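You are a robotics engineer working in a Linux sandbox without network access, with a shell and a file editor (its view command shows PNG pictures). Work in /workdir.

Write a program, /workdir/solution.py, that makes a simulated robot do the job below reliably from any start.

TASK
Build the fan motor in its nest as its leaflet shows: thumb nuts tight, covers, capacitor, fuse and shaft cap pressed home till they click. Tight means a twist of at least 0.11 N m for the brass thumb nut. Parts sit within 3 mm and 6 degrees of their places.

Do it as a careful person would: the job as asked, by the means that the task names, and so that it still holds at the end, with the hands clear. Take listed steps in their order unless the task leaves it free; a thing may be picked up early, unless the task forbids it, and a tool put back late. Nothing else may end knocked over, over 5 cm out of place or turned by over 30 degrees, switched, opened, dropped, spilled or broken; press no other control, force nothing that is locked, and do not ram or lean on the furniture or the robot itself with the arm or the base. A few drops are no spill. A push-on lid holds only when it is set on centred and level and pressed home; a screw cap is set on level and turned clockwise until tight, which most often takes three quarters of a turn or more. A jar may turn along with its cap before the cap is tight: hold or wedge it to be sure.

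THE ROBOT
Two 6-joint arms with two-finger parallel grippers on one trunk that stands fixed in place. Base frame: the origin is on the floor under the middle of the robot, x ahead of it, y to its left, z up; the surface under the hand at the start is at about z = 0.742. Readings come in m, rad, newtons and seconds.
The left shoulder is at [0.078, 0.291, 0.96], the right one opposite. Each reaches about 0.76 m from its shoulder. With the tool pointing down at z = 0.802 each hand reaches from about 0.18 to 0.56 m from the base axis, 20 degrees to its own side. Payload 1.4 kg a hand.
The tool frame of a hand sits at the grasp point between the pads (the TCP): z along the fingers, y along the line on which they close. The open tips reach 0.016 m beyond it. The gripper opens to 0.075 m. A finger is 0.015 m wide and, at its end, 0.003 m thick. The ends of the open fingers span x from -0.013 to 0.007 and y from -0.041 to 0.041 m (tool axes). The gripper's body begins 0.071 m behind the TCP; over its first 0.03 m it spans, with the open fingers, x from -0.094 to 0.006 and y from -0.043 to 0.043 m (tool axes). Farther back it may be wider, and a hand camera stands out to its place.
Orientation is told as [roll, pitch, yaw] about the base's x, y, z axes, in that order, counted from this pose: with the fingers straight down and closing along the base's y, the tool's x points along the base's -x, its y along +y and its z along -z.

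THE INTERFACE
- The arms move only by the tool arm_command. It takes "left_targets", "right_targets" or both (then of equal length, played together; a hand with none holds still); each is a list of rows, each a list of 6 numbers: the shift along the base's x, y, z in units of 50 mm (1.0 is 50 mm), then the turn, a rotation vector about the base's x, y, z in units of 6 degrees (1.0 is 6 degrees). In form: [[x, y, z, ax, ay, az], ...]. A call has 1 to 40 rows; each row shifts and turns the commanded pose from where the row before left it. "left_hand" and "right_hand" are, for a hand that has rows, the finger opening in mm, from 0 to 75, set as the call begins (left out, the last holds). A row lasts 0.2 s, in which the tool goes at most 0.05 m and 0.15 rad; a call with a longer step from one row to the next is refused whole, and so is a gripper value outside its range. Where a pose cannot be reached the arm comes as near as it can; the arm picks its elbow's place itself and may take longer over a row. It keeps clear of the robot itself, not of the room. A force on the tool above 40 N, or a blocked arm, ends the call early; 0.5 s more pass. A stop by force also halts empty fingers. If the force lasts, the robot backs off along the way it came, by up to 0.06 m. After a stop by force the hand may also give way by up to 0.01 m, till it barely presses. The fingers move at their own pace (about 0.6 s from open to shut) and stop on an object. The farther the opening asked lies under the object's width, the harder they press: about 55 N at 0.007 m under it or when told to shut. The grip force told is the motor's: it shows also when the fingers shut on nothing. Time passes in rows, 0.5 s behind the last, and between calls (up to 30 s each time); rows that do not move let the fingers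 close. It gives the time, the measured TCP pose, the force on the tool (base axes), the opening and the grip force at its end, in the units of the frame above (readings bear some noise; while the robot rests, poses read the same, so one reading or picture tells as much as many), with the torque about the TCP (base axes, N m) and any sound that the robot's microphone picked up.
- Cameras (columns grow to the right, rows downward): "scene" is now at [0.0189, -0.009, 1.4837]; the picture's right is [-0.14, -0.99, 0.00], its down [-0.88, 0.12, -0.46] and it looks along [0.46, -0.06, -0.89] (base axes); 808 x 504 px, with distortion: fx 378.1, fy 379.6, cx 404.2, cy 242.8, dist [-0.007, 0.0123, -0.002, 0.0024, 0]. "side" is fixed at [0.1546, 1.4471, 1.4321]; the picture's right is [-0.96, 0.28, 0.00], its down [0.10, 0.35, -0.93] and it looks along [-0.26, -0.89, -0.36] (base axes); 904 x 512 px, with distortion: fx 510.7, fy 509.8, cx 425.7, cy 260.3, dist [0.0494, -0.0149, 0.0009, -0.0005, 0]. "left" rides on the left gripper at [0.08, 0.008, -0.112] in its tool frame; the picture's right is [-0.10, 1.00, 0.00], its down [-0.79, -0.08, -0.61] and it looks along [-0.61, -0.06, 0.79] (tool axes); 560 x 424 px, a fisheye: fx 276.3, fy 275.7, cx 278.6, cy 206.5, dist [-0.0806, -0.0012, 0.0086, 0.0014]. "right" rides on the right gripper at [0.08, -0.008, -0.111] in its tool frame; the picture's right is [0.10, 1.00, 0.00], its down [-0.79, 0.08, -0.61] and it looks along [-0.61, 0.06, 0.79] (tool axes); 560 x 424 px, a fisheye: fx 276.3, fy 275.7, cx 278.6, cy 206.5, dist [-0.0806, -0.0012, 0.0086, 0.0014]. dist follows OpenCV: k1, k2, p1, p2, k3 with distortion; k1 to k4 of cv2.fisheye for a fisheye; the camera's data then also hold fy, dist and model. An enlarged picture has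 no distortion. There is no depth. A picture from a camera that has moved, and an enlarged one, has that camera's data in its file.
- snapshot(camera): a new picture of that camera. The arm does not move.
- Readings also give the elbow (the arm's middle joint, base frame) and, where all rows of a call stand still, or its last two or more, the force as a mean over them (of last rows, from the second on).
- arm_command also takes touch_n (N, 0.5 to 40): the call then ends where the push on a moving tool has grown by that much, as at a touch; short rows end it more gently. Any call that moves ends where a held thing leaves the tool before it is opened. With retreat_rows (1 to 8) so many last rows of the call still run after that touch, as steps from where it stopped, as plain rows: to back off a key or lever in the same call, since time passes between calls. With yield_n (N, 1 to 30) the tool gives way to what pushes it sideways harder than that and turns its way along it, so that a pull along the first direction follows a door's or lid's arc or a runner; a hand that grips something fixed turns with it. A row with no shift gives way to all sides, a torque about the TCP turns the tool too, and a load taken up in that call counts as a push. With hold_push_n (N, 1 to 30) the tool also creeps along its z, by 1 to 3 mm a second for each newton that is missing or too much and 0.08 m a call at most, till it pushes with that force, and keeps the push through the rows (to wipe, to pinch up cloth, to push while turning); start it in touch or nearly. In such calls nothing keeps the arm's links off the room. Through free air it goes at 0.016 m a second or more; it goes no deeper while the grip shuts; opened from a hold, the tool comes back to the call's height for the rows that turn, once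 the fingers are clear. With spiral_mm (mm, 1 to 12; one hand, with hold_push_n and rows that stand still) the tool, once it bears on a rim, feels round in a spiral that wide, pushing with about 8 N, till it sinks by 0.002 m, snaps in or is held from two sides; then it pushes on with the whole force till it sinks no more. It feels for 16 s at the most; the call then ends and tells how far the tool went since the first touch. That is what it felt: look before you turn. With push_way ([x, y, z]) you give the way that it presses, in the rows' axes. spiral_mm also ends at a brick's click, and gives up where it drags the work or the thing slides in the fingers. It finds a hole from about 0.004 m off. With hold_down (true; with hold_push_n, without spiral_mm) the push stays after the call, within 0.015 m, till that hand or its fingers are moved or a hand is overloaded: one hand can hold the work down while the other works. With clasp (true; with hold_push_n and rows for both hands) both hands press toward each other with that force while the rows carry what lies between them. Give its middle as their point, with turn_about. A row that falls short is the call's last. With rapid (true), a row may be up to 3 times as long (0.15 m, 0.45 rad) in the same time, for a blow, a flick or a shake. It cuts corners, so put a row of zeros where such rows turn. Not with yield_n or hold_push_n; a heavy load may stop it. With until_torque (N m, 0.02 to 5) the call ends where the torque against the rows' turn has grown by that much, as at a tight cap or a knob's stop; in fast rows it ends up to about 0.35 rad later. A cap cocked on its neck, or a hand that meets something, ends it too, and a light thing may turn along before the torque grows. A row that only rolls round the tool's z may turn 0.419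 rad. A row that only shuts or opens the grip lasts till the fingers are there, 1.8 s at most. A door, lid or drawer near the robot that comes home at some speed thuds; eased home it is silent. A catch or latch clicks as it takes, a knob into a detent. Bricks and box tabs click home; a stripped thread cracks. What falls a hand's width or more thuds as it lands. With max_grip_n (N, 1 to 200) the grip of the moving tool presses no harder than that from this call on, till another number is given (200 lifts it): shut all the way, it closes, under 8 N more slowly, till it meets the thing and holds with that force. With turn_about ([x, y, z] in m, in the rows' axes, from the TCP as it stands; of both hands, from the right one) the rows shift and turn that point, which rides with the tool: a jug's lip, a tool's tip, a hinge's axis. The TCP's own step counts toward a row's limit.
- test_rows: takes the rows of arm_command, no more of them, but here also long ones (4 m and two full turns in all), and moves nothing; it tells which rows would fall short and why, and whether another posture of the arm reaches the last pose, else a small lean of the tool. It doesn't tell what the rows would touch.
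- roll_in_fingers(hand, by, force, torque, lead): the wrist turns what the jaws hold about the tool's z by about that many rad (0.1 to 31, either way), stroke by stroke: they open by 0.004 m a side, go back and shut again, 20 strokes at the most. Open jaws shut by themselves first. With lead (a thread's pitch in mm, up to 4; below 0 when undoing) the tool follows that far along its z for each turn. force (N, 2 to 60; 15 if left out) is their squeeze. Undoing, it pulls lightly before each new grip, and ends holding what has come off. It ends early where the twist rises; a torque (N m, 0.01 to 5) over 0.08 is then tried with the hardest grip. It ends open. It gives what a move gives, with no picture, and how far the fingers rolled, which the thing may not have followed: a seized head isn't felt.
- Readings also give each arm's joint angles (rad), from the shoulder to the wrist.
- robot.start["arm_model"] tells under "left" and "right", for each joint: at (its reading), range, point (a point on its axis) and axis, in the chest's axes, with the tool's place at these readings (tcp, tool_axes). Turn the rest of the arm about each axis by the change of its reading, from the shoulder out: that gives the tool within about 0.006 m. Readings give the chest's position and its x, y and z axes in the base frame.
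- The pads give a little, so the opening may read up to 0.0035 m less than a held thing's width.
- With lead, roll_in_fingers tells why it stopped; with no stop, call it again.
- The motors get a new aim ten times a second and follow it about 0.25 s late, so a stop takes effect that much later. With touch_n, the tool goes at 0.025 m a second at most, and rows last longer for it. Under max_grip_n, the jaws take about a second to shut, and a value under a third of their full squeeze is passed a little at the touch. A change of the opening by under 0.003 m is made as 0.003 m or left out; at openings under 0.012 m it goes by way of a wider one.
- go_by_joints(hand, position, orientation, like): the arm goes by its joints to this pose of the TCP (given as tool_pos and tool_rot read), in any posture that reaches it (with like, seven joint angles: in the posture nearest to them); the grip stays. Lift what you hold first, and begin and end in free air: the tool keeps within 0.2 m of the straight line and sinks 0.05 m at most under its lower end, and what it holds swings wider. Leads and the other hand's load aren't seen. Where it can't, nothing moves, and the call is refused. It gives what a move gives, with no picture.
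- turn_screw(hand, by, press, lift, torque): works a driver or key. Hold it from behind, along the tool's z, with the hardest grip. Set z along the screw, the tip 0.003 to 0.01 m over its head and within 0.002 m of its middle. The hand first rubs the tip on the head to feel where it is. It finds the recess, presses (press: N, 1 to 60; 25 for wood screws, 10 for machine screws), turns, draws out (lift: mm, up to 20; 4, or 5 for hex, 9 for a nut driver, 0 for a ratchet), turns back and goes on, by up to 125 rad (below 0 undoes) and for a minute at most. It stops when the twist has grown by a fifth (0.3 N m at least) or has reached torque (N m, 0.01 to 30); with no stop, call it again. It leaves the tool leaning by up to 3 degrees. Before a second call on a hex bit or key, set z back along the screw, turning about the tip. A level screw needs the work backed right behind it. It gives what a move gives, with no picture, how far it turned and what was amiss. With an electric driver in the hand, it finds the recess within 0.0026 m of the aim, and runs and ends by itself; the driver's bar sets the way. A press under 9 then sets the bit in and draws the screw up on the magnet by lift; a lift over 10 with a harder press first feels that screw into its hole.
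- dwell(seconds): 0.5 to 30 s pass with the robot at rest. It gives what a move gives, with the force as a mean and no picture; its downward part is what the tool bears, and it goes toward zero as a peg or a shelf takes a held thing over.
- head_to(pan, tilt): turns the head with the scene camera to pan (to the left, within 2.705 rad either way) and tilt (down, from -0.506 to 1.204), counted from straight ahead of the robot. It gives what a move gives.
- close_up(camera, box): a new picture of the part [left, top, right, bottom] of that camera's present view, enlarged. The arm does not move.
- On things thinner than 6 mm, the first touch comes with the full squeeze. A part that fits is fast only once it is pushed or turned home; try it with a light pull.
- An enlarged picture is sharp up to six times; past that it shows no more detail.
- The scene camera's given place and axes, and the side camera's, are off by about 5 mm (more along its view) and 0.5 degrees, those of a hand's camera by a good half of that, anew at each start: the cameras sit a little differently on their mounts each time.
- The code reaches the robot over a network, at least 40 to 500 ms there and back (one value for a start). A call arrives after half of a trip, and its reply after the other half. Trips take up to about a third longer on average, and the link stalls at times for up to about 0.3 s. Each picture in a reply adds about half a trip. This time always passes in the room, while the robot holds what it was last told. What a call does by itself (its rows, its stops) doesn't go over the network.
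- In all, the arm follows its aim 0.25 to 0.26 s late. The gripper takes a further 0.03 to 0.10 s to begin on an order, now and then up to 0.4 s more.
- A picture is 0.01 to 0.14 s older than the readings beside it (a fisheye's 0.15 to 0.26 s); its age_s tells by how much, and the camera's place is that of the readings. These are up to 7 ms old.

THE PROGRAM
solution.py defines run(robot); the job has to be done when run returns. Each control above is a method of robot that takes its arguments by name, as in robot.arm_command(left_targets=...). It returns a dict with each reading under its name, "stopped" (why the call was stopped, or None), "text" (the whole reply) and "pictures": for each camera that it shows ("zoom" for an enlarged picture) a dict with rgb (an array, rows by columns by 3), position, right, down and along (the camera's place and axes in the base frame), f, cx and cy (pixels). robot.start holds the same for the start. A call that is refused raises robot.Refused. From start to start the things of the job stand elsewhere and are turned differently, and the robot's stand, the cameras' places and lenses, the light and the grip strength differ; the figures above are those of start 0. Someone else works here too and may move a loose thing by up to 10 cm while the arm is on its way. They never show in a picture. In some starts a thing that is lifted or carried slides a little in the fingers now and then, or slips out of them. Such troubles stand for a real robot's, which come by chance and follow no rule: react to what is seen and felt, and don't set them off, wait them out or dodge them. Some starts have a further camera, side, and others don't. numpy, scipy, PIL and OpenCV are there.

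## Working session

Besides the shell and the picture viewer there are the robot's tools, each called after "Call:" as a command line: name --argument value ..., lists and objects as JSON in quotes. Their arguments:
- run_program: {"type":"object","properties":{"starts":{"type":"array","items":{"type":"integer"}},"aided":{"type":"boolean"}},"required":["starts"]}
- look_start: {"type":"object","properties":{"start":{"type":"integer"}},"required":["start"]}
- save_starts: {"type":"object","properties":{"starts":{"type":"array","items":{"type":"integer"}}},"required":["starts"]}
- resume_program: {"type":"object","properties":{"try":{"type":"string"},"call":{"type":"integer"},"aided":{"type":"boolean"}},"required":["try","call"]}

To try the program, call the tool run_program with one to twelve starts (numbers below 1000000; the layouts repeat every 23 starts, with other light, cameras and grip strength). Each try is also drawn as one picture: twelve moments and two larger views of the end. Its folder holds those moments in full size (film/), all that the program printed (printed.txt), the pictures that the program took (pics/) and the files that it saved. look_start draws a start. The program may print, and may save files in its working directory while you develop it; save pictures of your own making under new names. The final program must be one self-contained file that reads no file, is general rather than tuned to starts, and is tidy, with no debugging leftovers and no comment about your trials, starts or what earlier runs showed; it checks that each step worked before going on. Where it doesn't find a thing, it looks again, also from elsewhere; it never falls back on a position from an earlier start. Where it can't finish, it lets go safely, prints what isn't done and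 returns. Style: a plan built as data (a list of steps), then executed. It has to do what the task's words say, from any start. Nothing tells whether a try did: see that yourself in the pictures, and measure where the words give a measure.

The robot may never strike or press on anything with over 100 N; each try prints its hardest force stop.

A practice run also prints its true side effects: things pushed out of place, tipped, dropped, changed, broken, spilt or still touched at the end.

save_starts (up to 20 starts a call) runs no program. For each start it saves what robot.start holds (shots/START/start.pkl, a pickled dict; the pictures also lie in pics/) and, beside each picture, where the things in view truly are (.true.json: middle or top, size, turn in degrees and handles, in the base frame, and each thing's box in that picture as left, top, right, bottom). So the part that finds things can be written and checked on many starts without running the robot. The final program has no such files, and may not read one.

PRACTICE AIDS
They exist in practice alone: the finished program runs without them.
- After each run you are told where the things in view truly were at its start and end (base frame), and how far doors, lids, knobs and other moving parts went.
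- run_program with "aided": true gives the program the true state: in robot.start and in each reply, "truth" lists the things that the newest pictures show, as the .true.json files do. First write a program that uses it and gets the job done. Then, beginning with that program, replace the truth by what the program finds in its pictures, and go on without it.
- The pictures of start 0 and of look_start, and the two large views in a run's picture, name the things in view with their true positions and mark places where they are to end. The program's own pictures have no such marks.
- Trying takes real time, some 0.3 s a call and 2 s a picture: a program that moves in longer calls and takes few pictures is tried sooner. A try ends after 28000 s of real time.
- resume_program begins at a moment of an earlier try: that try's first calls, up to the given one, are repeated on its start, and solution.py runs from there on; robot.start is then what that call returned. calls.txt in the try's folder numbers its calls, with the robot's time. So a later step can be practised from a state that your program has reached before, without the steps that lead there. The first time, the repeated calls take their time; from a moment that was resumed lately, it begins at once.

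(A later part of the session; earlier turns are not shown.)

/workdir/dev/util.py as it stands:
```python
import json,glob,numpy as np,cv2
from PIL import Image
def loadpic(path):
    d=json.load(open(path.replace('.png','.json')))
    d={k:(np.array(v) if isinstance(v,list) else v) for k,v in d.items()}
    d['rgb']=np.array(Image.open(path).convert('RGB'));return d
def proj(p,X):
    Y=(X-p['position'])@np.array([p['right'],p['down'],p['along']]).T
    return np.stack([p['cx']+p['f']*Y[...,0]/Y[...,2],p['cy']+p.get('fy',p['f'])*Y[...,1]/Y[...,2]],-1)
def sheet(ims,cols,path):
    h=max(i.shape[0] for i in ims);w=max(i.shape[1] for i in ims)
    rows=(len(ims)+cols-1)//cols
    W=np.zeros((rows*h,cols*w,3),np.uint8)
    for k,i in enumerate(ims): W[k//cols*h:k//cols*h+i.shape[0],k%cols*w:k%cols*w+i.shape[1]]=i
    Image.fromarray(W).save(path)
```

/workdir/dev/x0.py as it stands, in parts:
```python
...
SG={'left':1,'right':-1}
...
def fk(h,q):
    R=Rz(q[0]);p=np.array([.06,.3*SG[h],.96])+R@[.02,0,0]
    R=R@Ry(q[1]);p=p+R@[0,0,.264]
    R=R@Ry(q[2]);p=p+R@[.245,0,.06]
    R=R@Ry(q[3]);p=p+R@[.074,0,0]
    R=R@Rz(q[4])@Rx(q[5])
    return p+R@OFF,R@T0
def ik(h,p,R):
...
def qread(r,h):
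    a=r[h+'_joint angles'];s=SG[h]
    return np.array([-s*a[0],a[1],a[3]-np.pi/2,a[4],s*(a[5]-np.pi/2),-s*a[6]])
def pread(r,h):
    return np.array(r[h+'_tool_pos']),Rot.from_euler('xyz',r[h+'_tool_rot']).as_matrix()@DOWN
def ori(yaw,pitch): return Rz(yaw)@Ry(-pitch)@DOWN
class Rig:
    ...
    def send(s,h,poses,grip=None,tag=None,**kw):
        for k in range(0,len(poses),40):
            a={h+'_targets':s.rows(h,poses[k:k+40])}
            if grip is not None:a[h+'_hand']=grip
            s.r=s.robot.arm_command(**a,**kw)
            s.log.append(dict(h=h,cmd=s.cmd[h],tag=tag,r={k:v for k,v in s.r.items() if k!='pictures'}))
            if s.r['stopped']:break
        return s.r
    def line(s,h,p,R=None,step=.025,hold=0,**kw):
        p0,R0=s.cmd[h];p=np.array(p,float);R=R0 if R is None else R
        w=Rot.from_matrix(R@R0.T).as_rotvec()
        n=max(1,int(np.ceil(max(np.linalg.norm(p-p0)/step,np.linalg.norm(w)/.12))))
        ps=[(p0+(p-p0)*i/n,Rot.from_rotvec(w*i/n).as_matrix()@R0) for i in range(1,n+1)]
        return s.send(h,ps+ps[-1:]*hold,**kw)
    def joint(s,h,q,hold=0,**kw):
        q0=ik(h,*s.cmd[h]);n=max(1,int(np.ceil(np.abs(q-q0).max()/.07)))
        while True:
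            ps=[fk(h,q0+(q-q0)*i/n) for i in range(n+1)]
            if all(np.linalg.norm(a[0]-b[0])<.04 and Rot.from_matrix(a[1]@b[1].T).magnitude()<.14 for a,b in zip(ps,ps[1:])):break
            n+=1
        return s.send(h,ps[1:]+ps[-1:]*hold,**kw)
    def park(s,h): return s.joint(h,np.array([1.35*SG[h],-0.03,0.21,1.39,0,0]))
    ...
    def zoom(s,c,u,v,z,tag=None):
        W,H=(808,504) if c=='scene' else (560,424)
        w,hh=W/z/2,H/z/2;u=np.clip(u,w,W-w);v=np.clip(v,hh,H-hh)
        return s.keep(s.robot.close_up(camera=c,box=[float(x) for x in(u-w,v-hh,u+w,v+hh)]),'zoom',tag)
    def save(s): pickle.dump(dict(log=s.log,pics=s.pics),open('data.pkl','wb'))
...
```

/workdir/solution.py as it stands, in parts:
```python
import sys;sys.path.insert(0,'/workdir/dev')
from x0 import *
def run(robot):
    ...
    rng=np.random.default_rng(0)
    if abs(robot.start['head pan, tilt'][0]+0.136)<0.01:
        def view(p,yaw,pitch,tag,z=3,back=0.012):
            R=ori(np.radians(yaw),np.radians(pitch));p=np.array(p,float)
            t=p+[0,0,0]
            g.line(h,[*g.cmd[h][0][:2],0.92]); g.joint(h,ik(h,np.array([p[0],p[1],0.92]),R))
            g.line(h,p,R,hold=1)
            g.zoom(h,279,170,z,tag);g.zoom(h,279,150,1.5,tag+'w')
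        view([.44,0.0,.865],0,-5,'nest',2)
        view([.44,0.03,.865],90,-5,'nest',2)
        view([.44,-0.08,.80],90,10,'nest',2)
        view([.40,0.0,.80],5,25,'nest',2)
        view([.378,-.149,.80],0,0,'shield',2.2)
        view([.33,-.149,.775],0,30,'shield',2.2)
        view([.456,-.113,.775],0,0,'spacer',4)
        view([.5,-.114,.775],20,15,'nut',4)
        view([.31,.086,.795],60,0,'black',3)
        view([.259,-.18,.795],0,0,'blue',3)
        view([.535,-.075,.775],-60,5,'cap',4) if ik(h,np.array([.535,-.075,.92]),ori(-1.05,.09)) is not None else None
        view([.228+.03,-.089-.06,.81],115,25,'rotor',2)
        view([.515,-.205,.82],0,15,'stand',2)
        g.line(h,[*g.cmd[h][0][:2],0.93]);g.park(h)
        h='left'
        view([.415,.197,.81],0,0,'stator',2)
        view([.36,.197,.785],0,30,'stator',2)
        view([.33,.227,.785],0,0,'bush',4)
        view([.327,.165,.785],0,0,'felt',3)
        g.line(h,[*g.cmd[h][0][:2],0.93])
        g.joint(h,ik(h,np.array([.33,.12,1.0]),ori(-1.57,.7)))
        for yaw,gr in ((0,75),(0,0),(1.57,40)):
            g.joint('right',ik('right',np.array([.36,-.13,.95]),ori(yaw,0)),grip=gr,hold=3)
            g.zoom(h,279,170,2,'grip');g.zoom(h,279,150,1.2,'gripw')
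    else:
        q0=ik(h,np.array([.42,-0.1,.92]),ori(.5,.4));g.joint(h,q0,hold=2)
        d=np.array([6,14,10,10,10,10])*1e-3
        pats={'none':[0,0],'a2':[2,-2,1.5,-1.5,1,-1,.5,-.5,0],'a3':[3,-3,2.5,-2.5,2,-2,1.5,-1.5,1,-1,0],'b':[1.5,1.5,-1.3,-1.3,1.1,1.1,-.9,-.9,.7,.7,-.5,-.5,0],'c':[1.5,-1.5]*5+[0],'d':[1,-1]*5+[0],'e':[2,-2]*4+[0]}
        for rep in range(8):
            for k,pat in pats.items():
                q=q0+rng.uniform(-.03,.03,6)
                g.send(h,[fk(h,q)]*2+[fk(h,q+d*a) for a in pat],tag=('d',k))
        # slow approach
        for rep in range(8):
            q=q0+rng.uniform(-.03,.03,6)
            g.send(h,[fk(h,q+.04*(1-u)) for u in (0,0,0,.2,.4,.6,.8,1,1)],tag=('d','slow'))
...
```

```bash
cd /workdir; cat > dev/mock0.py <<'E'
import sys,os;sys.path.insert(0,'/workdir/dev')
from x0 import *
import runpy
class Mock:
    class Refused(Exception):pass
    def __init__(s,n):
        s.start=pickle.load(open(f'/workdir/shots/{n}/start.pkl','rb'));s.cmd={h:pread(s.start,h) for h in SG};s.n=0;s.rows=0
        s.start['truth']=[]
    def rep(s):
        r=dict(s.start);r['pictures']=dict(r['pictures'],zoom=r['pictures']['scene']);s.n+=1
        for h in SG:
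            r[h+'_tool_pos']=list(s.cmd[h][0]);r[h+'_tool_rot']=list(Rot.from_matrix(s.cmd[h][1]@DOWN).as_euler('xyz'))
        return r
    def arm_command(s,**k):
        for h in SG:
            for row in k.get(h+'_targets',[]):
                row=np.array(row);s.rows+=1
                m=3 if k.get('rapid') else 1
                assert np.linalg.norm(row[:3])<=m and np.linalg.norm(row[3:])*np.radians(6)<=.15*m,('long',row)
                p,R=s.cmd[h];s.cmd[h]=(p+row[:3]*.05,Rot.from_rotvec(row[3:]*np.radians(6)).as_matrix()@R)
                q=ik(h,*s.cmd[h]);assert q is not None,('reach',s.cmd[h])
                if abs(q[3])>1.536 or abs(q[5])>2.06 or q[2]>1.48:print('limit',h,q,s.cmd[h][0])
        return s.rep()
    def __getattr__(s,n): return lambda **k:s.rep()
os.makedirs('/tmp/mock',exist_ok=True);os.chdir('/tmp/mock')
for n in sys.argv[1:]:
    m=Mock(int(n));runpy.run_path('/workdir/solution.py')['run'](m);print('ok',n,m.n,'calls',m.rows,'rows')
E
python3 - <<'E'
s=open('/workdir/solution.py').read()
s=s.replace("""            g.line(h,[*g.cmd[h][0][:2],0.92]); g.joint(h,ik(h,np.array([p[0],p[1],0.92]),R))
            g.line(h,p,R,hold=1)""","""            def up(p,R):
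                for b in np.arange(0,.2,.01):
                    r=p[:2]-[.06,.3*SG[h]];q=ik(h,np.r_[p[:2]-b*r/np.linalg.norm(r),0.91],R)
                    if q is not None:return q
            g.joint(h,up(*g.cmd[h])); g.joint(h,up(p,R))
            if ik(h,p,R) is None: print('skip',tag,p);return
            g.joint(h,ik(h,p,R),hold=1)""")
s=s.replace("view([.44,0.0,.865],0,-5,'nest',2)","view([.43,-0.02,.865],0,3,'nest',2)").replace("view([.44,0.03,.865],90,-5,'nest',2)","view([.43,0.01,.865],90,3,'nest',2)")
s=s.replace("view([.535,-.075,.775],-60,5,'cap',4) if ik(h,np.array([.535,-.075,.92]),ori(-1.05,.09)) is not None else None","view([.53,-.085,.775],-50,10,'cap',4)")
s=s.replace("g.line(h,[*g.cmd[h][0][:2],0.93]);g.park(h)","g.line(h,[.45,-.2,0.93]);g.park(h)")
s=s.replace("[3,-3,2.5,-2.5,2,-2,1.5,-1.5,1,-1,0]","[2,-2.2,2.2,-2.2,2,-2,1.5,-1.5,1,-1,0]").replace("np.array([.42,-0.1,.92])","np.array([.36,-0.12,.92])")
s=s.replace("d=np.array([6,14,10,10,10,10])*1e-3","d=np.array([6,14,-10,10,10,10])*1e-3")
open('/workdir/solution.py','w').write(s)
E
python3 dev/mock0.py 0 7
```

```text
limit right [ 1.0006  1.0443 -1.0342  1.5607 -0.     -0.0466] [0.3046 0.0776 0.91  ]
limit right [ 1.0006  1.0443 -1.0342  1.5607 -0.     -0.0466] [0.3046 0.0776 0.91  ]
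limit right [ 0.976   0.9985 -0.9645  1.5368 -0.     -0.0236] [0.3101 0.0679 0.9144]
limit right [ 0.4081  0.9978 -1.0146  1.5422 -0.1468  1.1722] [ 0.4941 -0.0951  0.9224]
limit right [ 0.4058  1.0415 -1.0835  1.5653 -0.1535  1.2047] [ 0.5005 -0.0942  0.9185]
limit right [ 0.4035  1.0852 -1.1523  1.5884 -0.1601  1.2371] [ 0.5064 -0.0936  0.9144]
limit right [ 0.4012  1.1289 -1.2211  1.6115 -0.1668  1.2695] [ 0.5118 -0.0933  0.91  ]
limit right [ 0.4013  1.1405 -1.1665  1.5453 -0.1668  1.2697] [ 0.5175 -0.0908  0.8913]
limit right [ 0.4013  1.1405 -1.1665  1.5453 -0.1668  1.2697] [ 0.5175 -0.0908  0.8913]
limit right [ 0.4012  1.1289 -1.2211  1.6115 -0.1668  1.2695] [ 0.5118 -0.0933  0.91  ]
limit right [ 0.4044  1.0986 -1.1755  1.5963 -0.1518  1.2011] [ 0.5057 -0.0925  0.9137]
limit right [ 0.4076  1.0684 -1.13    1.5812 -0.1368  1.1327] [ 0.4996 -0.0919  0.9174]
limit right [ 0.4108  1.0382 -1.0844  1.5661 -0.1217  1.0642] [ 0.4933 -0.0916  0.9209]
limit right [ 0.414   1.0079 -1.0388  1.5509 -0.1067  0.9958] [ 0.487  -0.0916  0.9243]
ok 0 99 calls 657 rowsTraceback (most recent call last):
  File "/workdir/dev/mock0.py", line 27, in <module>
    m=Mock(int(n));runpy.run_path('/workdir/solution.py')['run'](m);print('ok',n,m.n,'calls',m.rows,'rows')
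                   ~~~~~~~~~~~~~~~~~~~~~~~~~~~~~~~~~~~~~~~~~~~~~^^^
  File "/workdir/solution.py", line 54, in run
    g.send(h,[fk(h,q+.04*(1-u)) for u in (0,0,0,.2,.4,.6,.8,1,1)],tag=('d','slow'))
    ~~~~~~^^^^^^^^^^^^^^^^^^^^^^^^^^^^^^^^^^^^^^^^^^^^^^^^^^^^^^^^^^^^^^^^^^^^^^^^^
  File "/workdir/dev/x0.py", line 46, in send
    s.r=s.robot.arm_command(**a,**kw)
        ~~~~~~~~~~~~~~~~~~~^^^^^^^^^^
  File "/workdir/dev/mock0.py", line 19, in arm_command
    assert np.linalg.norm(row[:3])<=m and np.linalg.norm(row[3:])*np.radians(6)<=.15*m,('long',row)
           ^^^^^^^^^^^^^^^^^^^^^^^^^^^^^^^^^^^^^^^^^^^^^^^^^^^^^^^^^^^^^^^^^^^^^^^^^^^
AssertionError: ('long', array([-0.6393, -0.0158, -0.5933, -0.5049,  1.446 ,  0.1335]))
```

```bash
cd /workdir; sed -i 's/q+.04\*(1-u)/q+2*d*(1-u)/; s/,0.91\],R)/,0.895],R)/' solution.py; python3 dev/mock0.py 0 7 | tail -4
```

```text
limit right [ 0.9789  1.1014 -1.1016  1.571  -0.     -0.0265] [0.3157 0.0781 0.8993]
limit right [ 0.9572  1.0578 -1.0331  1.5461 -0.     -0.0062] [0.3207 0.0697 0.9033]
ok 0 99 calls 636 rows
ok 7 94 calls 941 rows
```

Call:
run_program --starts '[0,7]' --aided true

```text
start 0: the program ran to its end; ended at 165 s after 99 calls; force stops 0; side effects: none; picture: runs/007_start0/film.png
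truly, at the start (base frame, m): stator middle [0.415, 0.197, 0.763], turned 93.0 degrees; rotor middle [0.228, -0.089, 0.809], turned 179.0 degrees; front motor shield middle [0.378, -0.149, 0.756], turned -91.0 degrees; bronze bush middle [0.33, 0.227, 0.752], turned -24.0 degrees; felt ring middle [0.327, 0.165, 0.75], turned 34.0 degrees; red spacer middle [0.456, -0.113, 0.748], turned -16.0 degrees; bronze bush middle [0.535, 0.214, 0.752], turned -158.0 degrees; felt ring middle [0.258, 0.174, 0.75], turned -10.0 degrees; red spacer middle [0.49, 0.253, 0.748], turned -175.0 degrees; brass thumb nut middle [0.524, 0.01, 0.749], turned 156.0 degrees; brass thumb nut middle [0.532, -0.271, 0.749], turned -44.0 degrees; brass thumb nut middle [0.5, -0.114, 0.749], turned 82.0 degrees; brass thumb nut middle [0.311, -0.07, 0.749], turned 128.0 degrees; black bearing cover middle [0.31, 0.086, 0.754], turned -167.0 degrees; blue bearing cover middle [0.259, -0.18, 0.754], turned 12.0 degrees; black capacitor middle [0.289, 0.002, 0.751], turned 65.0 degrees
truly, at the end (base frame, m): stator middle [0.415, 0.197, 0.763], turned 93.0 degrees; rotor middle [0.228, -0.089, 0.809], turned 179.0 degrees; front motor shield middle [0.378, -0.149, 0.756], turned -91.0 degrees; bronze bush middle [0.33, 0.227, 0.752], turned -24.0 degrees; felt ring middle [0.327, 0.165, 0.75], turned 34.0 degrees; red spacer middle [0.456, -0.113, 0.748], turned -16.0 degrees; bronze bush middle [0.535, 0.214, 0.752], turned -158.0 degrees; felt ring middle [0.258, 0.174, 0.75], turned -10.0 degrees; red spacer middle [0.49, 0.253, 0.748], turned -175.0 degrees; brass thumb nut middle [0.524, 0.01, 0.749], turned 156.0 degrees; brass thumb nut middle [0.532, -0.271, 0.749], turned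 -44.0 degrees; brass thumb nut middle [0.5, -0.114, 0.749], turned 82.0 degrees; brass thumb nut middle [0.311, -0.07, 0.749], turned 128.0 degrees; black bearing cover middle [0.31, 0.086, 0.754], turned -167.0 degrees; blue bearing cover middle [0.259, -0.18, 0.754], turned 12.0 degrees; black capacitor middle [0.289, 0.002, 0.751], turned 65.0 degrees

start 7: the program ran to its end; ended at 245 s after 94 calls; force stops 0; side effects: none; picture: runs/007_start7/film.png
truly, at the start (base frame, m): stator middle [0.343, 0.156, 0.763], turned 149.0 degrees; rotor middle [0.674, 0.143, 0.764], turned 30.0 degrees; front motor shield middle [0.649, -0.065, 0.756], turned -77.0 degrees; bronze bush middle [0.537, 0.288, 0.752], turned -88.0 degrees; felt ring middle [0.275, 0.101, 0.75], turned -54.0 degrees; red spacer middle [0.443, 0.004, 0.748], turned -47.0 degrees; bronze bush middle [0.528, 0.208, 0.752], turned -28.0 degrees; felt ring middle [0.449, 0.18, 0.75], turned -55.0 degrees; red spacer middle [0.688, 0.079, 0.748], turned -126.0 degrees; brass thumb nut middle [0.638, 0.115, 0.749], turned 13.0 degrees; brass thumb nut middle [0.405, -0.061, 0.749], turned 16.0 degrees; brass thumb nut middle [0.445, -0.093, 0.749], turned -52.0 degrees; brass thumb nut middle [0.548, -0.149, 0.749], turned -31.0 degrees; black bearing cover middle [0.375, 0.017, 0.754], turned 105.0 degrees; blue bearing cover middle [0.501, -0.041, 0.754], turned -30.0 degrees; black capacitor middle [0.622, -0.169, 0.751], turned -122.0 degrees
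truly, at the end (base frame, m): stator middle [0.343, 0.156, 0.763], turned 149.0 degrees; rotor middle [0.674, 0.143, 0.764], turned 30.0 degrees; front motor shield middle [0.649, -0.065, 0.756], turned -77.0 degrees; bronze bush middle [0.537, 0.288, 0.752], turned -88.0 degrees; felt ring middle [0.275, 0.101, 0.75], turned -54.0 degrees; red spacer middle [0.443, 0.004, 0.748], turned -47.0 degrees; bronze bush middle [0.528, 0.208, 0.752], turned -28.0 degrees; felt ring middle [0.449, 0.18, 0.75], turned -55.0 degrees; red spacer middle [0.688, 0.079, 0.748], turned -126.0 degrees; brass thumb nut middle [0.638, 0.115, 0.749], turned 13.0 degrees; brass thumb nut middle [0.405, -0.061, 0.749], turned 16.0 degrees; brass thumb nut middle [0.445, -0.093, 0.749], turned -52.0 degrees; brass thumb nut middle [0.548, -0.149, 0.749], turned -31.0 degrees; black bearing cover middle [0.375, 0.017, 0.754], turned 105.0 degrees; blue bearing cover middle [0.501, -0.041, 0.754], turned -30.0 degrees; black capacitor middle [0.622, -0.169, 0.751], turned -122.0 degrees
```

```bash
cd /workdir; cat > dev/a2.py <<'E'
import sys;sys.path.insert(0,'/workdir/dev')
from x0 import *
from util import *
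D=pickle.load(open('runs/007_start7/data.pkl','rb'))
E={}
def jac(h,q):
    p,R=fk(h,q);J=np.zeros((6,6))
    for j in range(6):
        q2=q.copy();q2[j]+=1e-6;p2,R2=fk(h,q2);J[:3,j]=(p2-p)/1e-6;J[3:,j]=Rot.from_matrix(R2@R.T).as_rotvec()/1e-6
    return J
for l in D['log']:
    h=l['h'];qc=ik(h,*l['cmd']);q=qread(l['r'],h);t=l['tag']
    dp=(pread(l['r'],h)[0]-l['cmd'][0])*1000
    if isinstance(t,tuple) and t[0]=='d':E.setdefault(t[1],[]).append(np.r_[(q-qc)*1000,dp])
    if isinstance(t,tuple) and t[0]=='p':
        W=np.r_[l['r']['right_ft_force'],l['r']['right_torque']]
        print(t[1:],dp.round(1),W[:3],((q-qc)*1000).round(),(jac(h,q).T@W).round(2),l['r']['stopped'])
for k,v in E.items():print(k,np.mean(v,0).round(1),np.std(v,0).round(1))
P=pickle.load(open('runs/007_start0/data.pkl','rb'))['pics']
Q=[p for p in P if not p['tag'].endswith('w')]
sheet([p['rgb'] for p in Q[:9]],3,'pics/a.png');sheet([p['rgb'] for p in Q[9:17]],3,'pics/b.png');sheet([p['rgb'] for p in P if p['tag']=='gripw'],3,'pics/c.png')
E
python3 dev/a2.py
```

```text
(0.0, 0.76) [3.2 0.5 3.4] [-0.2 -0.1  0.6] [  3. -10.  -4.   3.  -3.   5.] [-0.06 -0.11  0.02  0.09 -0.02  0.03] None
(0.0, 0.75) [3.5 0.4 3.1] [ 0.6  0.3 -1. ] [ 2. -8. -6.  4. -3.  5.] [ 0.06  0.16 -0.12 -0.19  0.05  0.04] None
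(0.0, 0.745) [3.9 0.2 3.7] [0.1 0.1 0.7] [  2. -10.  -7.   2.  -3.   5.] [-0.02 -0.21 -0.12  0.01 -0.    0.05] None
(0.0, 0.74) [3.7 0.3 4.1] [0.4 0.1 0.7] [  2. -11.  -6.   6.  -3.   5.] [ 0.03 -0.27 -0.25 -0.06 -0.01  0.  ] None
(0.0, 0.73) [3.6 0.1 3.7] [0.5 0.1 0. ] [  2. -10.  -6.   5.  -3.   5.] [ 0.03 -0.09 -0.2  -0.1   0.01  0.  ] None
(0.0, 0.72) [ 3.9 -0.1  3.5] [-0.3  1.3 -0.1] [  2. -10.  -6.   7.  -3.   3.] [0.38 0.12 0.16 0.09 0.18 0.07] None
(0.0, 0.71) [3.4 0.1 4. ] [-0.3  0.5  0.7] [  0. -11.  -6.   7.  -3.   3.] [ 0.14 -0.09  0.09  0.13  0.06  0.03] None
(0.0, 0.7) [ 3.  -0.1  3.9] [ 0.6 -0.2  0.4] [  0. -13.  -3.   6.  -3.   3.] [-0.07 -0.22 -0.26 -0.08 -0.06  0.  ] None
(0.0, 0.72) [ 0.4 -0.4 -3.7] [ 1.2 -0.1 -0.8] [  0.  11.  -0. -10.  -3.   3.] [-0.05 -0.1  -0.48 -0.35 -0.04  0.02] None
(0.0, 0.74) [-1.4 -0.3 -5.1] [ 0.   0.1 -1.5] [  0.  14.   3. -11.  -3.   3.] [ 0.01  0.37  0.12 -0.12  0.04  0.02] None
(0.0, 0.78) [-3.7 -0.2 -5.8] [-0.1  0.  -0.8] [  0.  12.  11. -13.  -3.   3.] [ 0.02  0.23  0.14 -0.02 -0.01 -0.02] None
(0.5, 0.76) [ 2.7 -0.1  2. ] [ 0.9  0.2 -0.3] [ 0. -5. -5.  2. -3.  2.] [ 0.05 -0.05 -0.3  -0.14 -0.01 -0.  ] None
(0.5, 0.75) [ 2.  -0.2  2. ] [ 0.5 -0.5  0.5] [ 0. -4. -4.  1. -3.  2.] [-0.13 -0.18 -0.25 -0.08 -0.07 -0.04] None
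(0.5, 0.745) [2.5 0.  1.6] [-0.1  0.3  0.4] [ 2. -4. -6.  4. -3.  2.] [ 0.1  -0.06  0.    0.02  0.05 -0.  ] None
(0.5, 0.74) [ 3.1 -0.2  1.9] [-0.2 -0.9  1.2] [ 2. -6. -5.  4. -3.  2.] [-0.25 -0.25 -0.07  0.   -0.15 -0.06] None
(0.5, 0.73) [ 2.5 -0.1  1.7] [ 0.1 -0.4  0.9] [ 2. -5. -4.  1. -3.  2.] [-0.12 -0.25 -0.17 -0.06 -0.08 -0.03] None
(0.5, 0.72) [1.5 0.  0.9] [-0.4 -0.1  1.5] [ 2. -2. -3.  0. -3.  2.] [-0.05 -0.31 -0.03 -0.   -0.03  0.01] None
(0.5, 0.71) [ 0.3 -0.1  0.9] [0.2 0.8 0.6] [ 2. -5. -0.  5. -3.  2.] [ 0.21 -0.18 -0.14 -0.05  0.11  0.06] None
(0.5, 0.7) [-1.3  0.   0.8] [-0.3  0.6  1.2] [ 2. -6.  4.  6. -3.  2.] [ 0.17 -0.21  0.04  0.03  0.09  0.03] None
(0.5, 0.72) [ 2.2  0.  -1.9] [-0.7  0.3 -0.9] [  2.  12.  -3. -17.  -3.   2.] [ 0.11  0.42  0.47  0.23  0.06 -0.  ] None
(0.5, 0.74) [ 0.8  0.2 -3.1] [ 0.3  0.  -1.5] [  2.  15.  -0. -17.  -3.   2.] [-0.01  0.28  0.05 -0.02 -0.02 -0.  ] None
(0.5, 0.78) [-3.  -0.2 -4.7] [-0.3  0.1 -0.3] [  2.  14.  10. -18.  -3.   2.] [ 0.05  0.11  0.17  0.06  0.04 -0.  ] None
none [-1.9  3.5 12.2 -6.8  0.  -0.8 -1.1 -1.7 -4.6] [ 3.9 11.2  5.4  9.4  6.6  5.1  1.8  2.9  4.5]
a2 [ 0.2 -0.9  3.9 -3.6  0.2 -0.9 -0.2 -0.2 -0.9] [1.7 1.7 2.3 1.8 1.5 2.2 0.7 0.4 0.4]
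a3 [ 0.4 -1.3  5.1 -4.5 -1.1 -1.2 -0.3 -0.3 -1. ] [1.1 1.2 1.5 1.5 1.  1.1 0.3 0.3 0.4]
b [-0.8  0.4  3.7 -4.1  1.  -0.3 -0.  -0.3 -1.1] [1.2 1.2 2.1 2.4 1.9 1.8 0.3 0.4 0.4]
c [-0.7 -2.2  5.7 -6.1 -0.2 -2.5  0.2 -0.4 -0.7] [1.8 1.6 3.1 3.3 2.  1.4 0.7 0.5 0.7]
d [-2.3 -0.7  4.5 -1.9 -0.3 -0.4 -0.3 -1.2 -1.1] [1.6 2.2 3.1 1.5 2.5 1.9 1.  0.6 1.1]
e [-0.8 -3.5  6.4 -6.2 -1.8 -3.3  0.2 -0.8 -0.5] [1.7 1.3 1.7 2.5 2.1 2.6 0.4 0.4 0.4]
slow [ 1.9 14.  -6.   5.3  8.8  5.4 -1.1  2.1 -3.2] [2.1 1.8 1.2 2.  2.8 2.4 0.4 0.7 0.5]
```

View /workdir/pics/a.png

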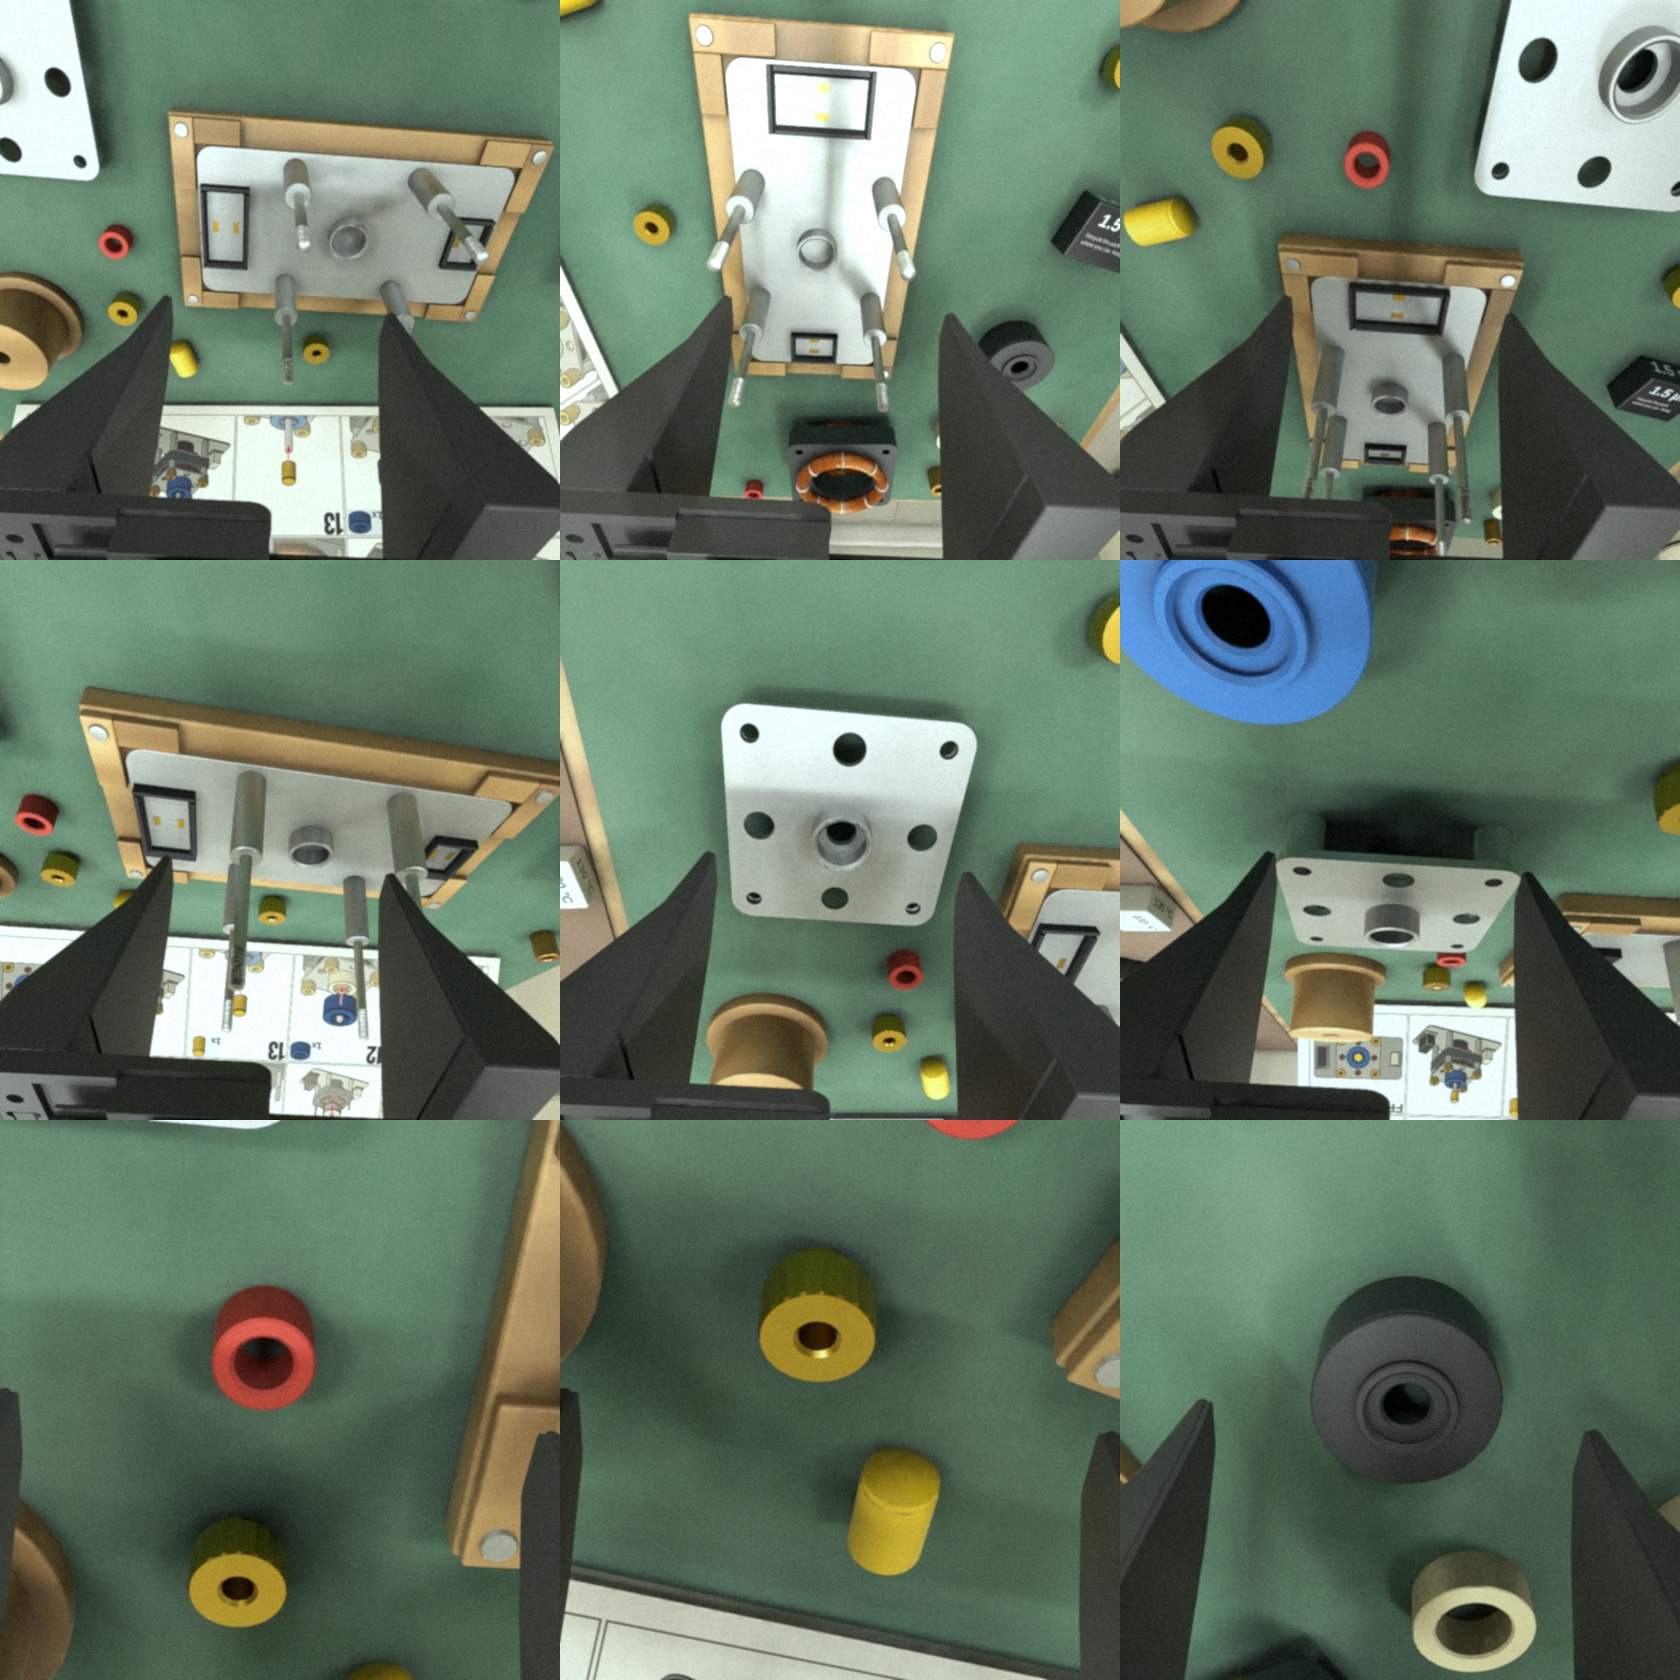

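View /workdir/pics/b.png

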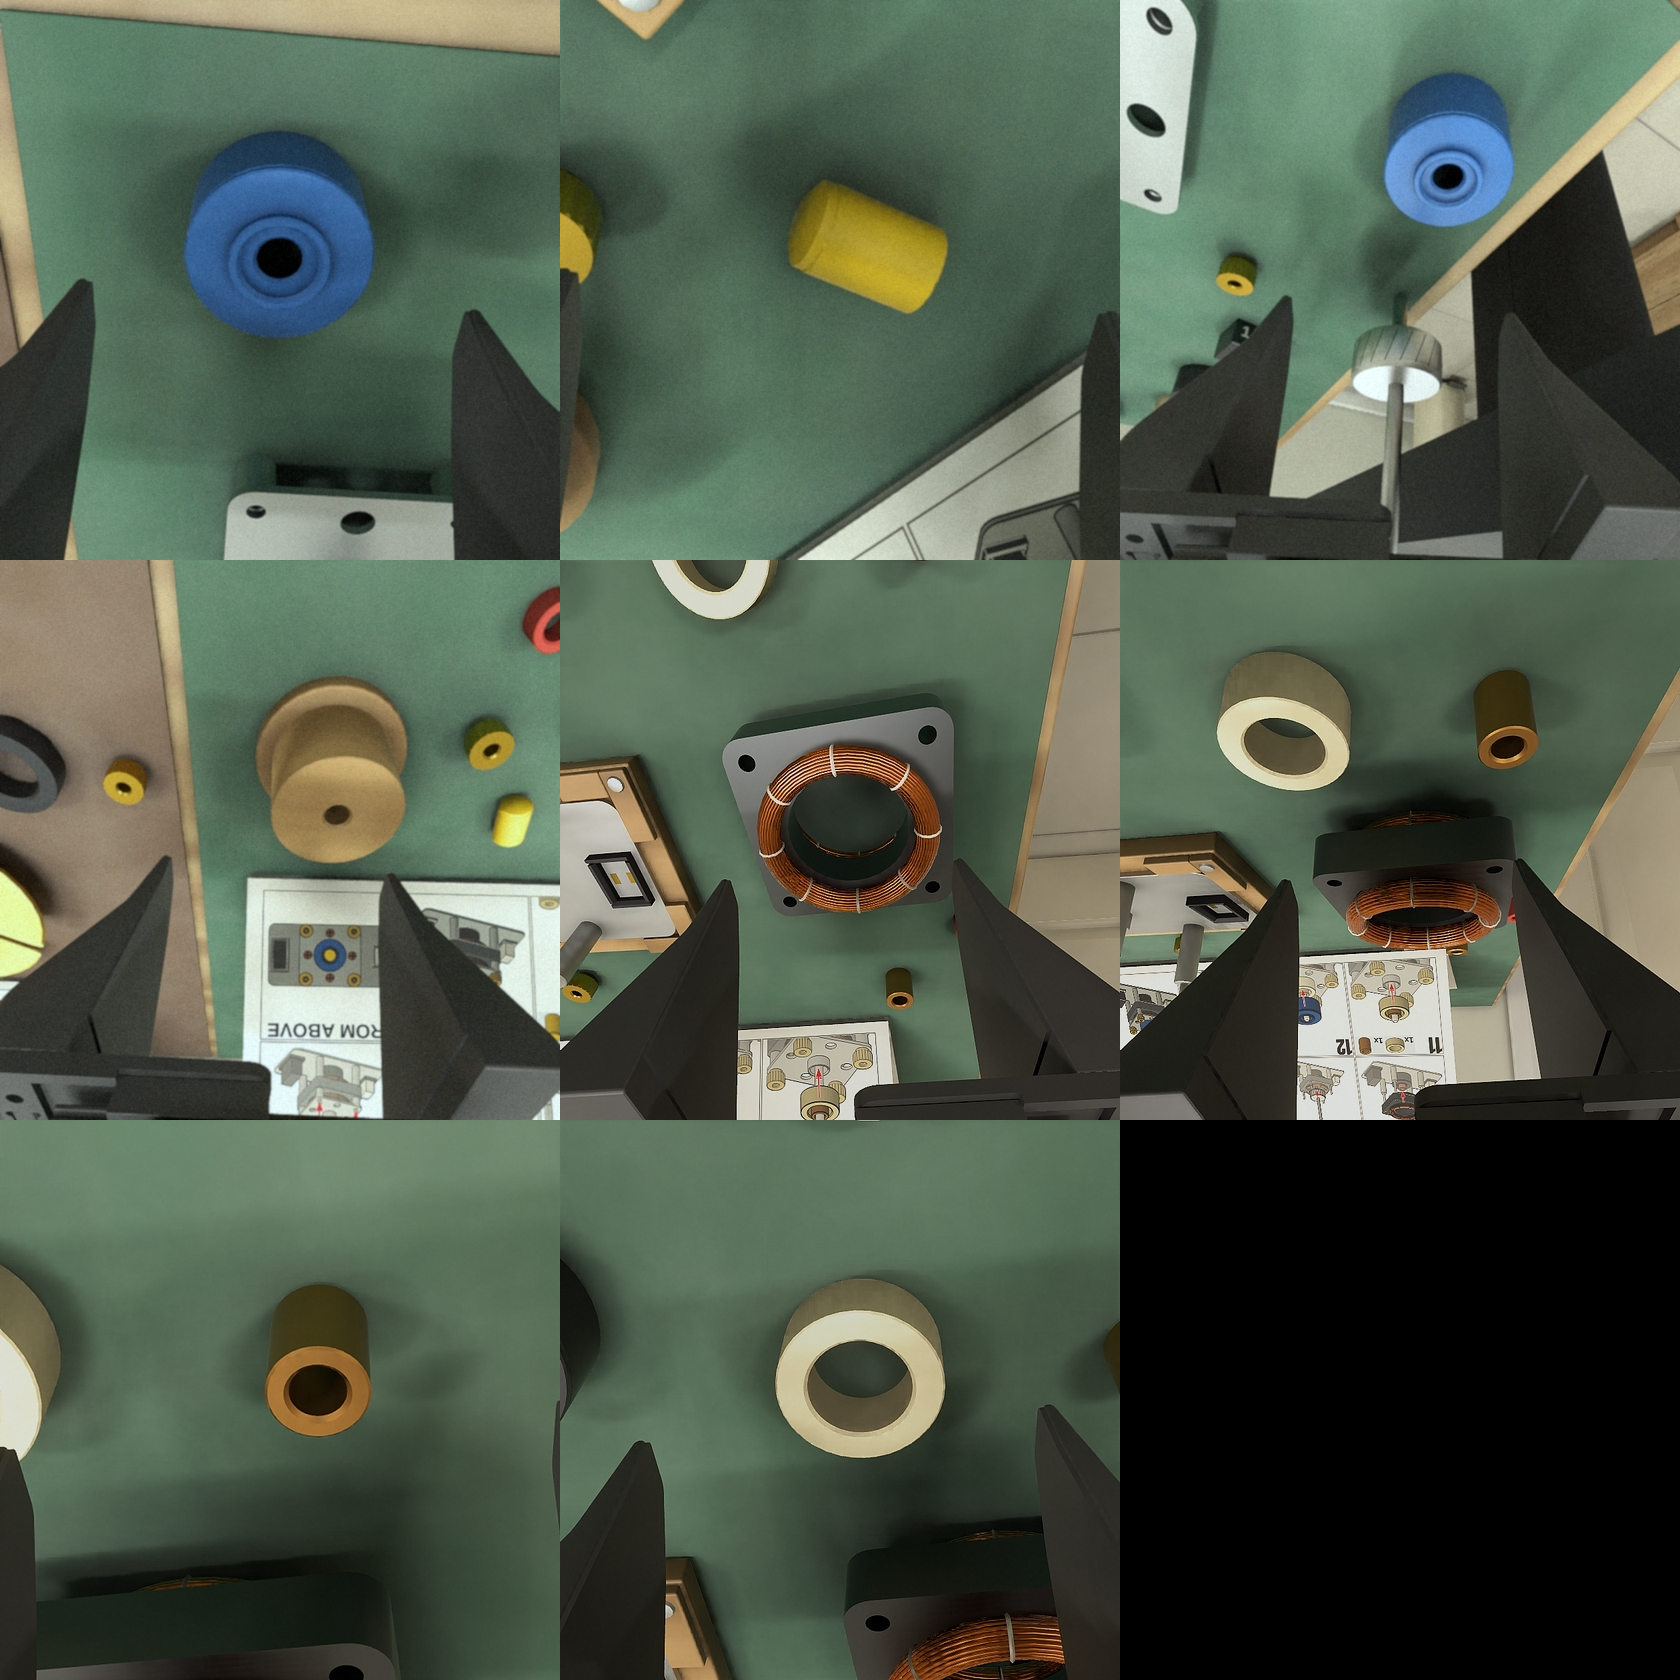

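View /workdir/pics/c.png

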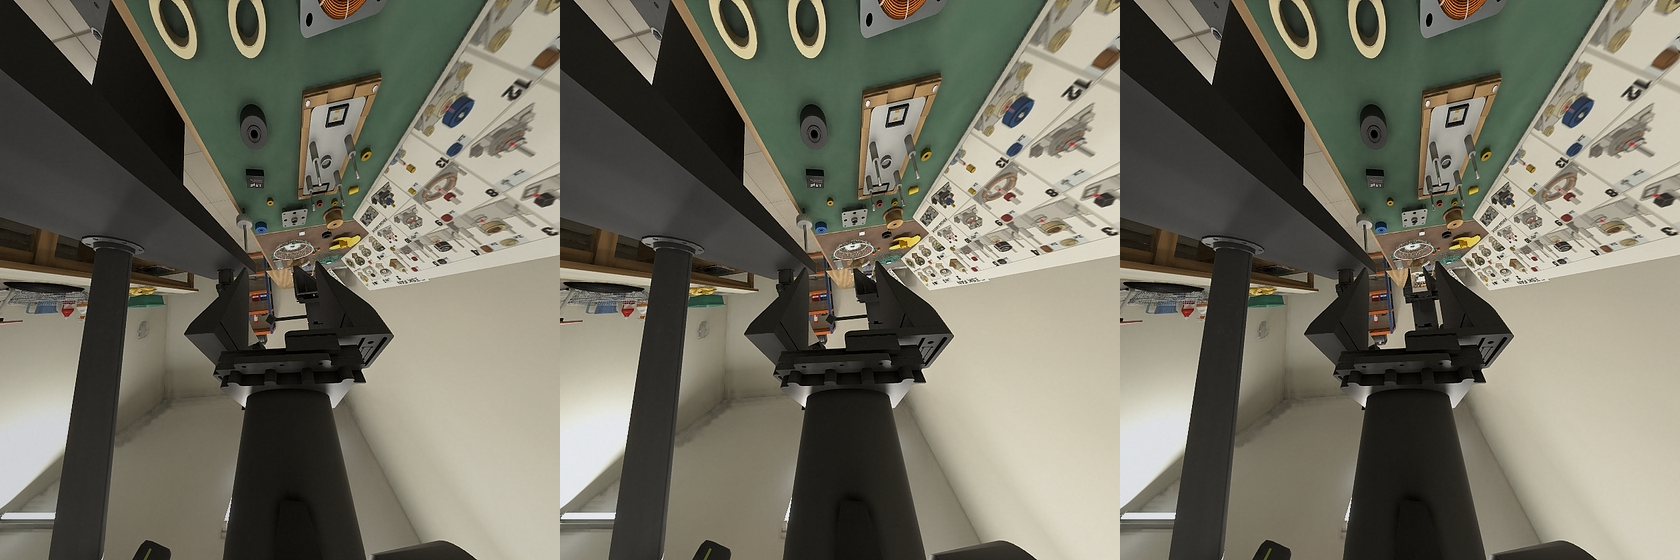

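```bash
cd /workdir
cat > solution.py <<'E'
import sys;sys.path.insert(0,'/workdir/dev')
from x0 import *
def run(robot):
    g=Rig(robot);g.park('left')
    h='right'
    d=np.array([6,14,-10,10,10,10])*1e-3
    def settle(): 
        q=ik(h,*g.cmd[h]);g.send(h,[fk(h,q+d*a) for a in [1.5,1.5,-1.3,-1.3,1.1,1.1,-.9,-.9,.7,.7,-.5,-.5,0]],tag='settle')
    cam=robot.start['pictures']['scene']
    g.line(h,[.32,-.1,1.0])
    P=np.array([.36,0.0,1.02]);v=P-cam['position'];v[1]=0;v/=np.linalg.norm(v)
    z=np.array([0,1.,0])
    for name,x,grs in (('x+',v,(75,0)),('xy',None,(30,)),('y',np.cross(z,v),(0,))):
        if x is None:x=(v+np.cross(z,v))/2**.5
        R=np.array([x,np.cross(z,x),z]).T;p=P+[0,.07,0]
        q=ik(h,p,R);print(name,q)
        for gr in grs:
            g.joint(h,q,grip=gr,hold=3);settle()
            for off,zz in ((-.045,4),(-.12,2)):
                c=(p+off*z-cam['position']);u=cam['cx']+cam['f']*(c@cam['right'])/(c@cam['along']);w=cam['cy']+cam['f']*(c@cam['down'])/(c@cam['along'])
                g.zoom('scene',u,w,zz,(name,gr,zz))
    for (x,y),yaw,pitch in (((.36,-.03),.7,0.05),((.52,.11),.7,.6)):
        R=ori(yaw,pitch)
        g.joint(h,ik(h,np.array([x,y,.92]),R),grip=0)
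        g.line(h,[x,y,.775],R,tag='above')
        for z in (.765,.755,.745,.735,.725,.715,.705,.695,.685):
            g.line(h,[x,y,z],R,step=.005,hold=3,tag=('p',pitch,z))
            if g.r['stopped']:break
            settle();g.send(h,[g.cmd[h]]*4,tag=('p',pitch,z))
            if g.r['stopped'] or g.r['right_ft_force'][2]>25:break
        g.line(h,[x,y,.92],R)
    g.save()
E
python3 dev/mock0.py 0
```

```text
x+ [ 0.6396  0.209   0.7328 -0.9418  0.9312 -0.6342]
xy [ 0.5866  0.2754  0.6043 -0.8798  0.9842  0.1512]
y [ 0.546   0.3949  0.5202 -0.9151  1.0248  0.9366]Traceback (most recent call last):
  File "/workdir/dev/mock0.py", line 27, in <module>
    m=Mock(int(n));runpy.run_path('/workdir/solution.py')['run'](m);print('ok',n,m.n,'calls',m.rows,'rows')
                   ~~~~~~~~~~~~~~~~~~~~~~~~~~~~~~~~~~~~~~~~~~~~~^^^
  File "/workdir/solution.py", line 24, in run
    g.joint(h,ik(h,np.array([x,y,.92]),R),grip=0)
    ~~~~~~~^^^^^^^^^^^^^^^^^^^^^^^^^^^^^^^^^^^^^^
  File "/workdir/dev/x0.py", line 57, in joint
    q0=ik(h,*s.cmd[h]);n=max(1,int(np.ceil(np.abs(q-q0).max()/.07)))
                                                  ~^~~
TypeError: unsupported operand type(s) for -: 'NoneType' and 'float'
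```

```bash
cd /workdir; sed -i 's/((.52,.11),.7,.6)/((.52,.10),.7,.72)/; s/\[x,y,.92\]/[x,y,.88]/; s/;print(name,q)//' solution.py; python3 dev/mock0.py 0
```

```text
ok 0 78 calls 628 rows
```

Call:
run_program --starts '[0]'

```text
start 0: the program ran to its end; ended at 141 s after 66 calls; force stops 0; side effects: none; picture: runs/008_start0/film.png
truly, at the start (base frame, m): stator middle [0.415, 0.197, 0.763], turned 93.0 degrees; rotor middle [0.228, -0.089, 0.809], turned 179.0 degrees; front motor shield middle [0.378, -0.149, 0.756], turned -91.0 degrees; bronze bush middle [0.33, 0.227, 0.752], turned -24.0 degrees; felt ring middle [0.327, 0.165, 0.75], turned 34.0 degrees; red spacer middle [0.456, -0.113, 0.748], turned -16.0 degrees; bronze bush middle [0.535, 0.214, 0.752], turned -158.0 degrees; felt ring middle [0.258, 0.174, 0.75], turned -10.0 degrees; red spacer middle [0.49, 0.253, 0.748], turned -175.0 degrees; brass thumb nut middle [0.524, 0.01, 0.749], turned 156.0 degrees; brass thumb nut middle [0.532, -0.271, 0.749], turned -44.0 degrees; brass thumb nut middle [0.5, -0.114, 0.749], turned 82.0 degrees; brass thumb nut middle [0.311, -0.07, 0.749], turned 128.0 degrees; black bearing cover middle [0.31, 0.086, 0.754], turned -167.0 degrees; blue bearing cover middle [0.259, -0.18, 0.754], turned 12.0 degrees; black capacitor middle [0.289, 0.002, 0.751], turned 65.0 degrees
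truly, at the end (base frame, m): stator middle [0.415, 0.197, 0.763], turned 93.0 degrees; rotor middle [0.228, -0.089, 0.809], turned 179.0 degrees; front motor shield middle [0.378, -0.149, 0.756], turned -91.0 degrees; bronze bush middle [0.33, 0.227, 0.752], turned -24.0 degrees; felt ring middle [0.327, 0.165, 0.75], turned 34.0 degrees; red spacer middle [0.456, -0.113, 0.748], turned -16.0 degrees; bronze bush middle [0.535, 0.214, 0.752], turned -158.0 degrees; felt ring middle [0.258, 0.174, 0.75], turned -10.0 degrees; red spacer middle [0.49, 0.253, 0.748], turned -175.0 degrees; brass thumb nut middle [0.524, 0.01, 0.749], turned 156.0 degrees; brass thumb nut middle [0.532, -0.271, 0.749], turned -44.0 degrees; brass thumb nut middle [0.5, -0.114, 0.749], turned 82.0 degrees; brass thumb nut middle [0.311, -0.07, 0.749], turned 128.0 degrees; black bearing cover middle [0.31, 0.086, 0.754], turned -167.0 degrees; blue bearing cover middle [0.259, -0.18, 0.754], turned 12.0 degrees; black capacitor middle [0.289, 0.002, 0.751], turned 65.0 degrees
```

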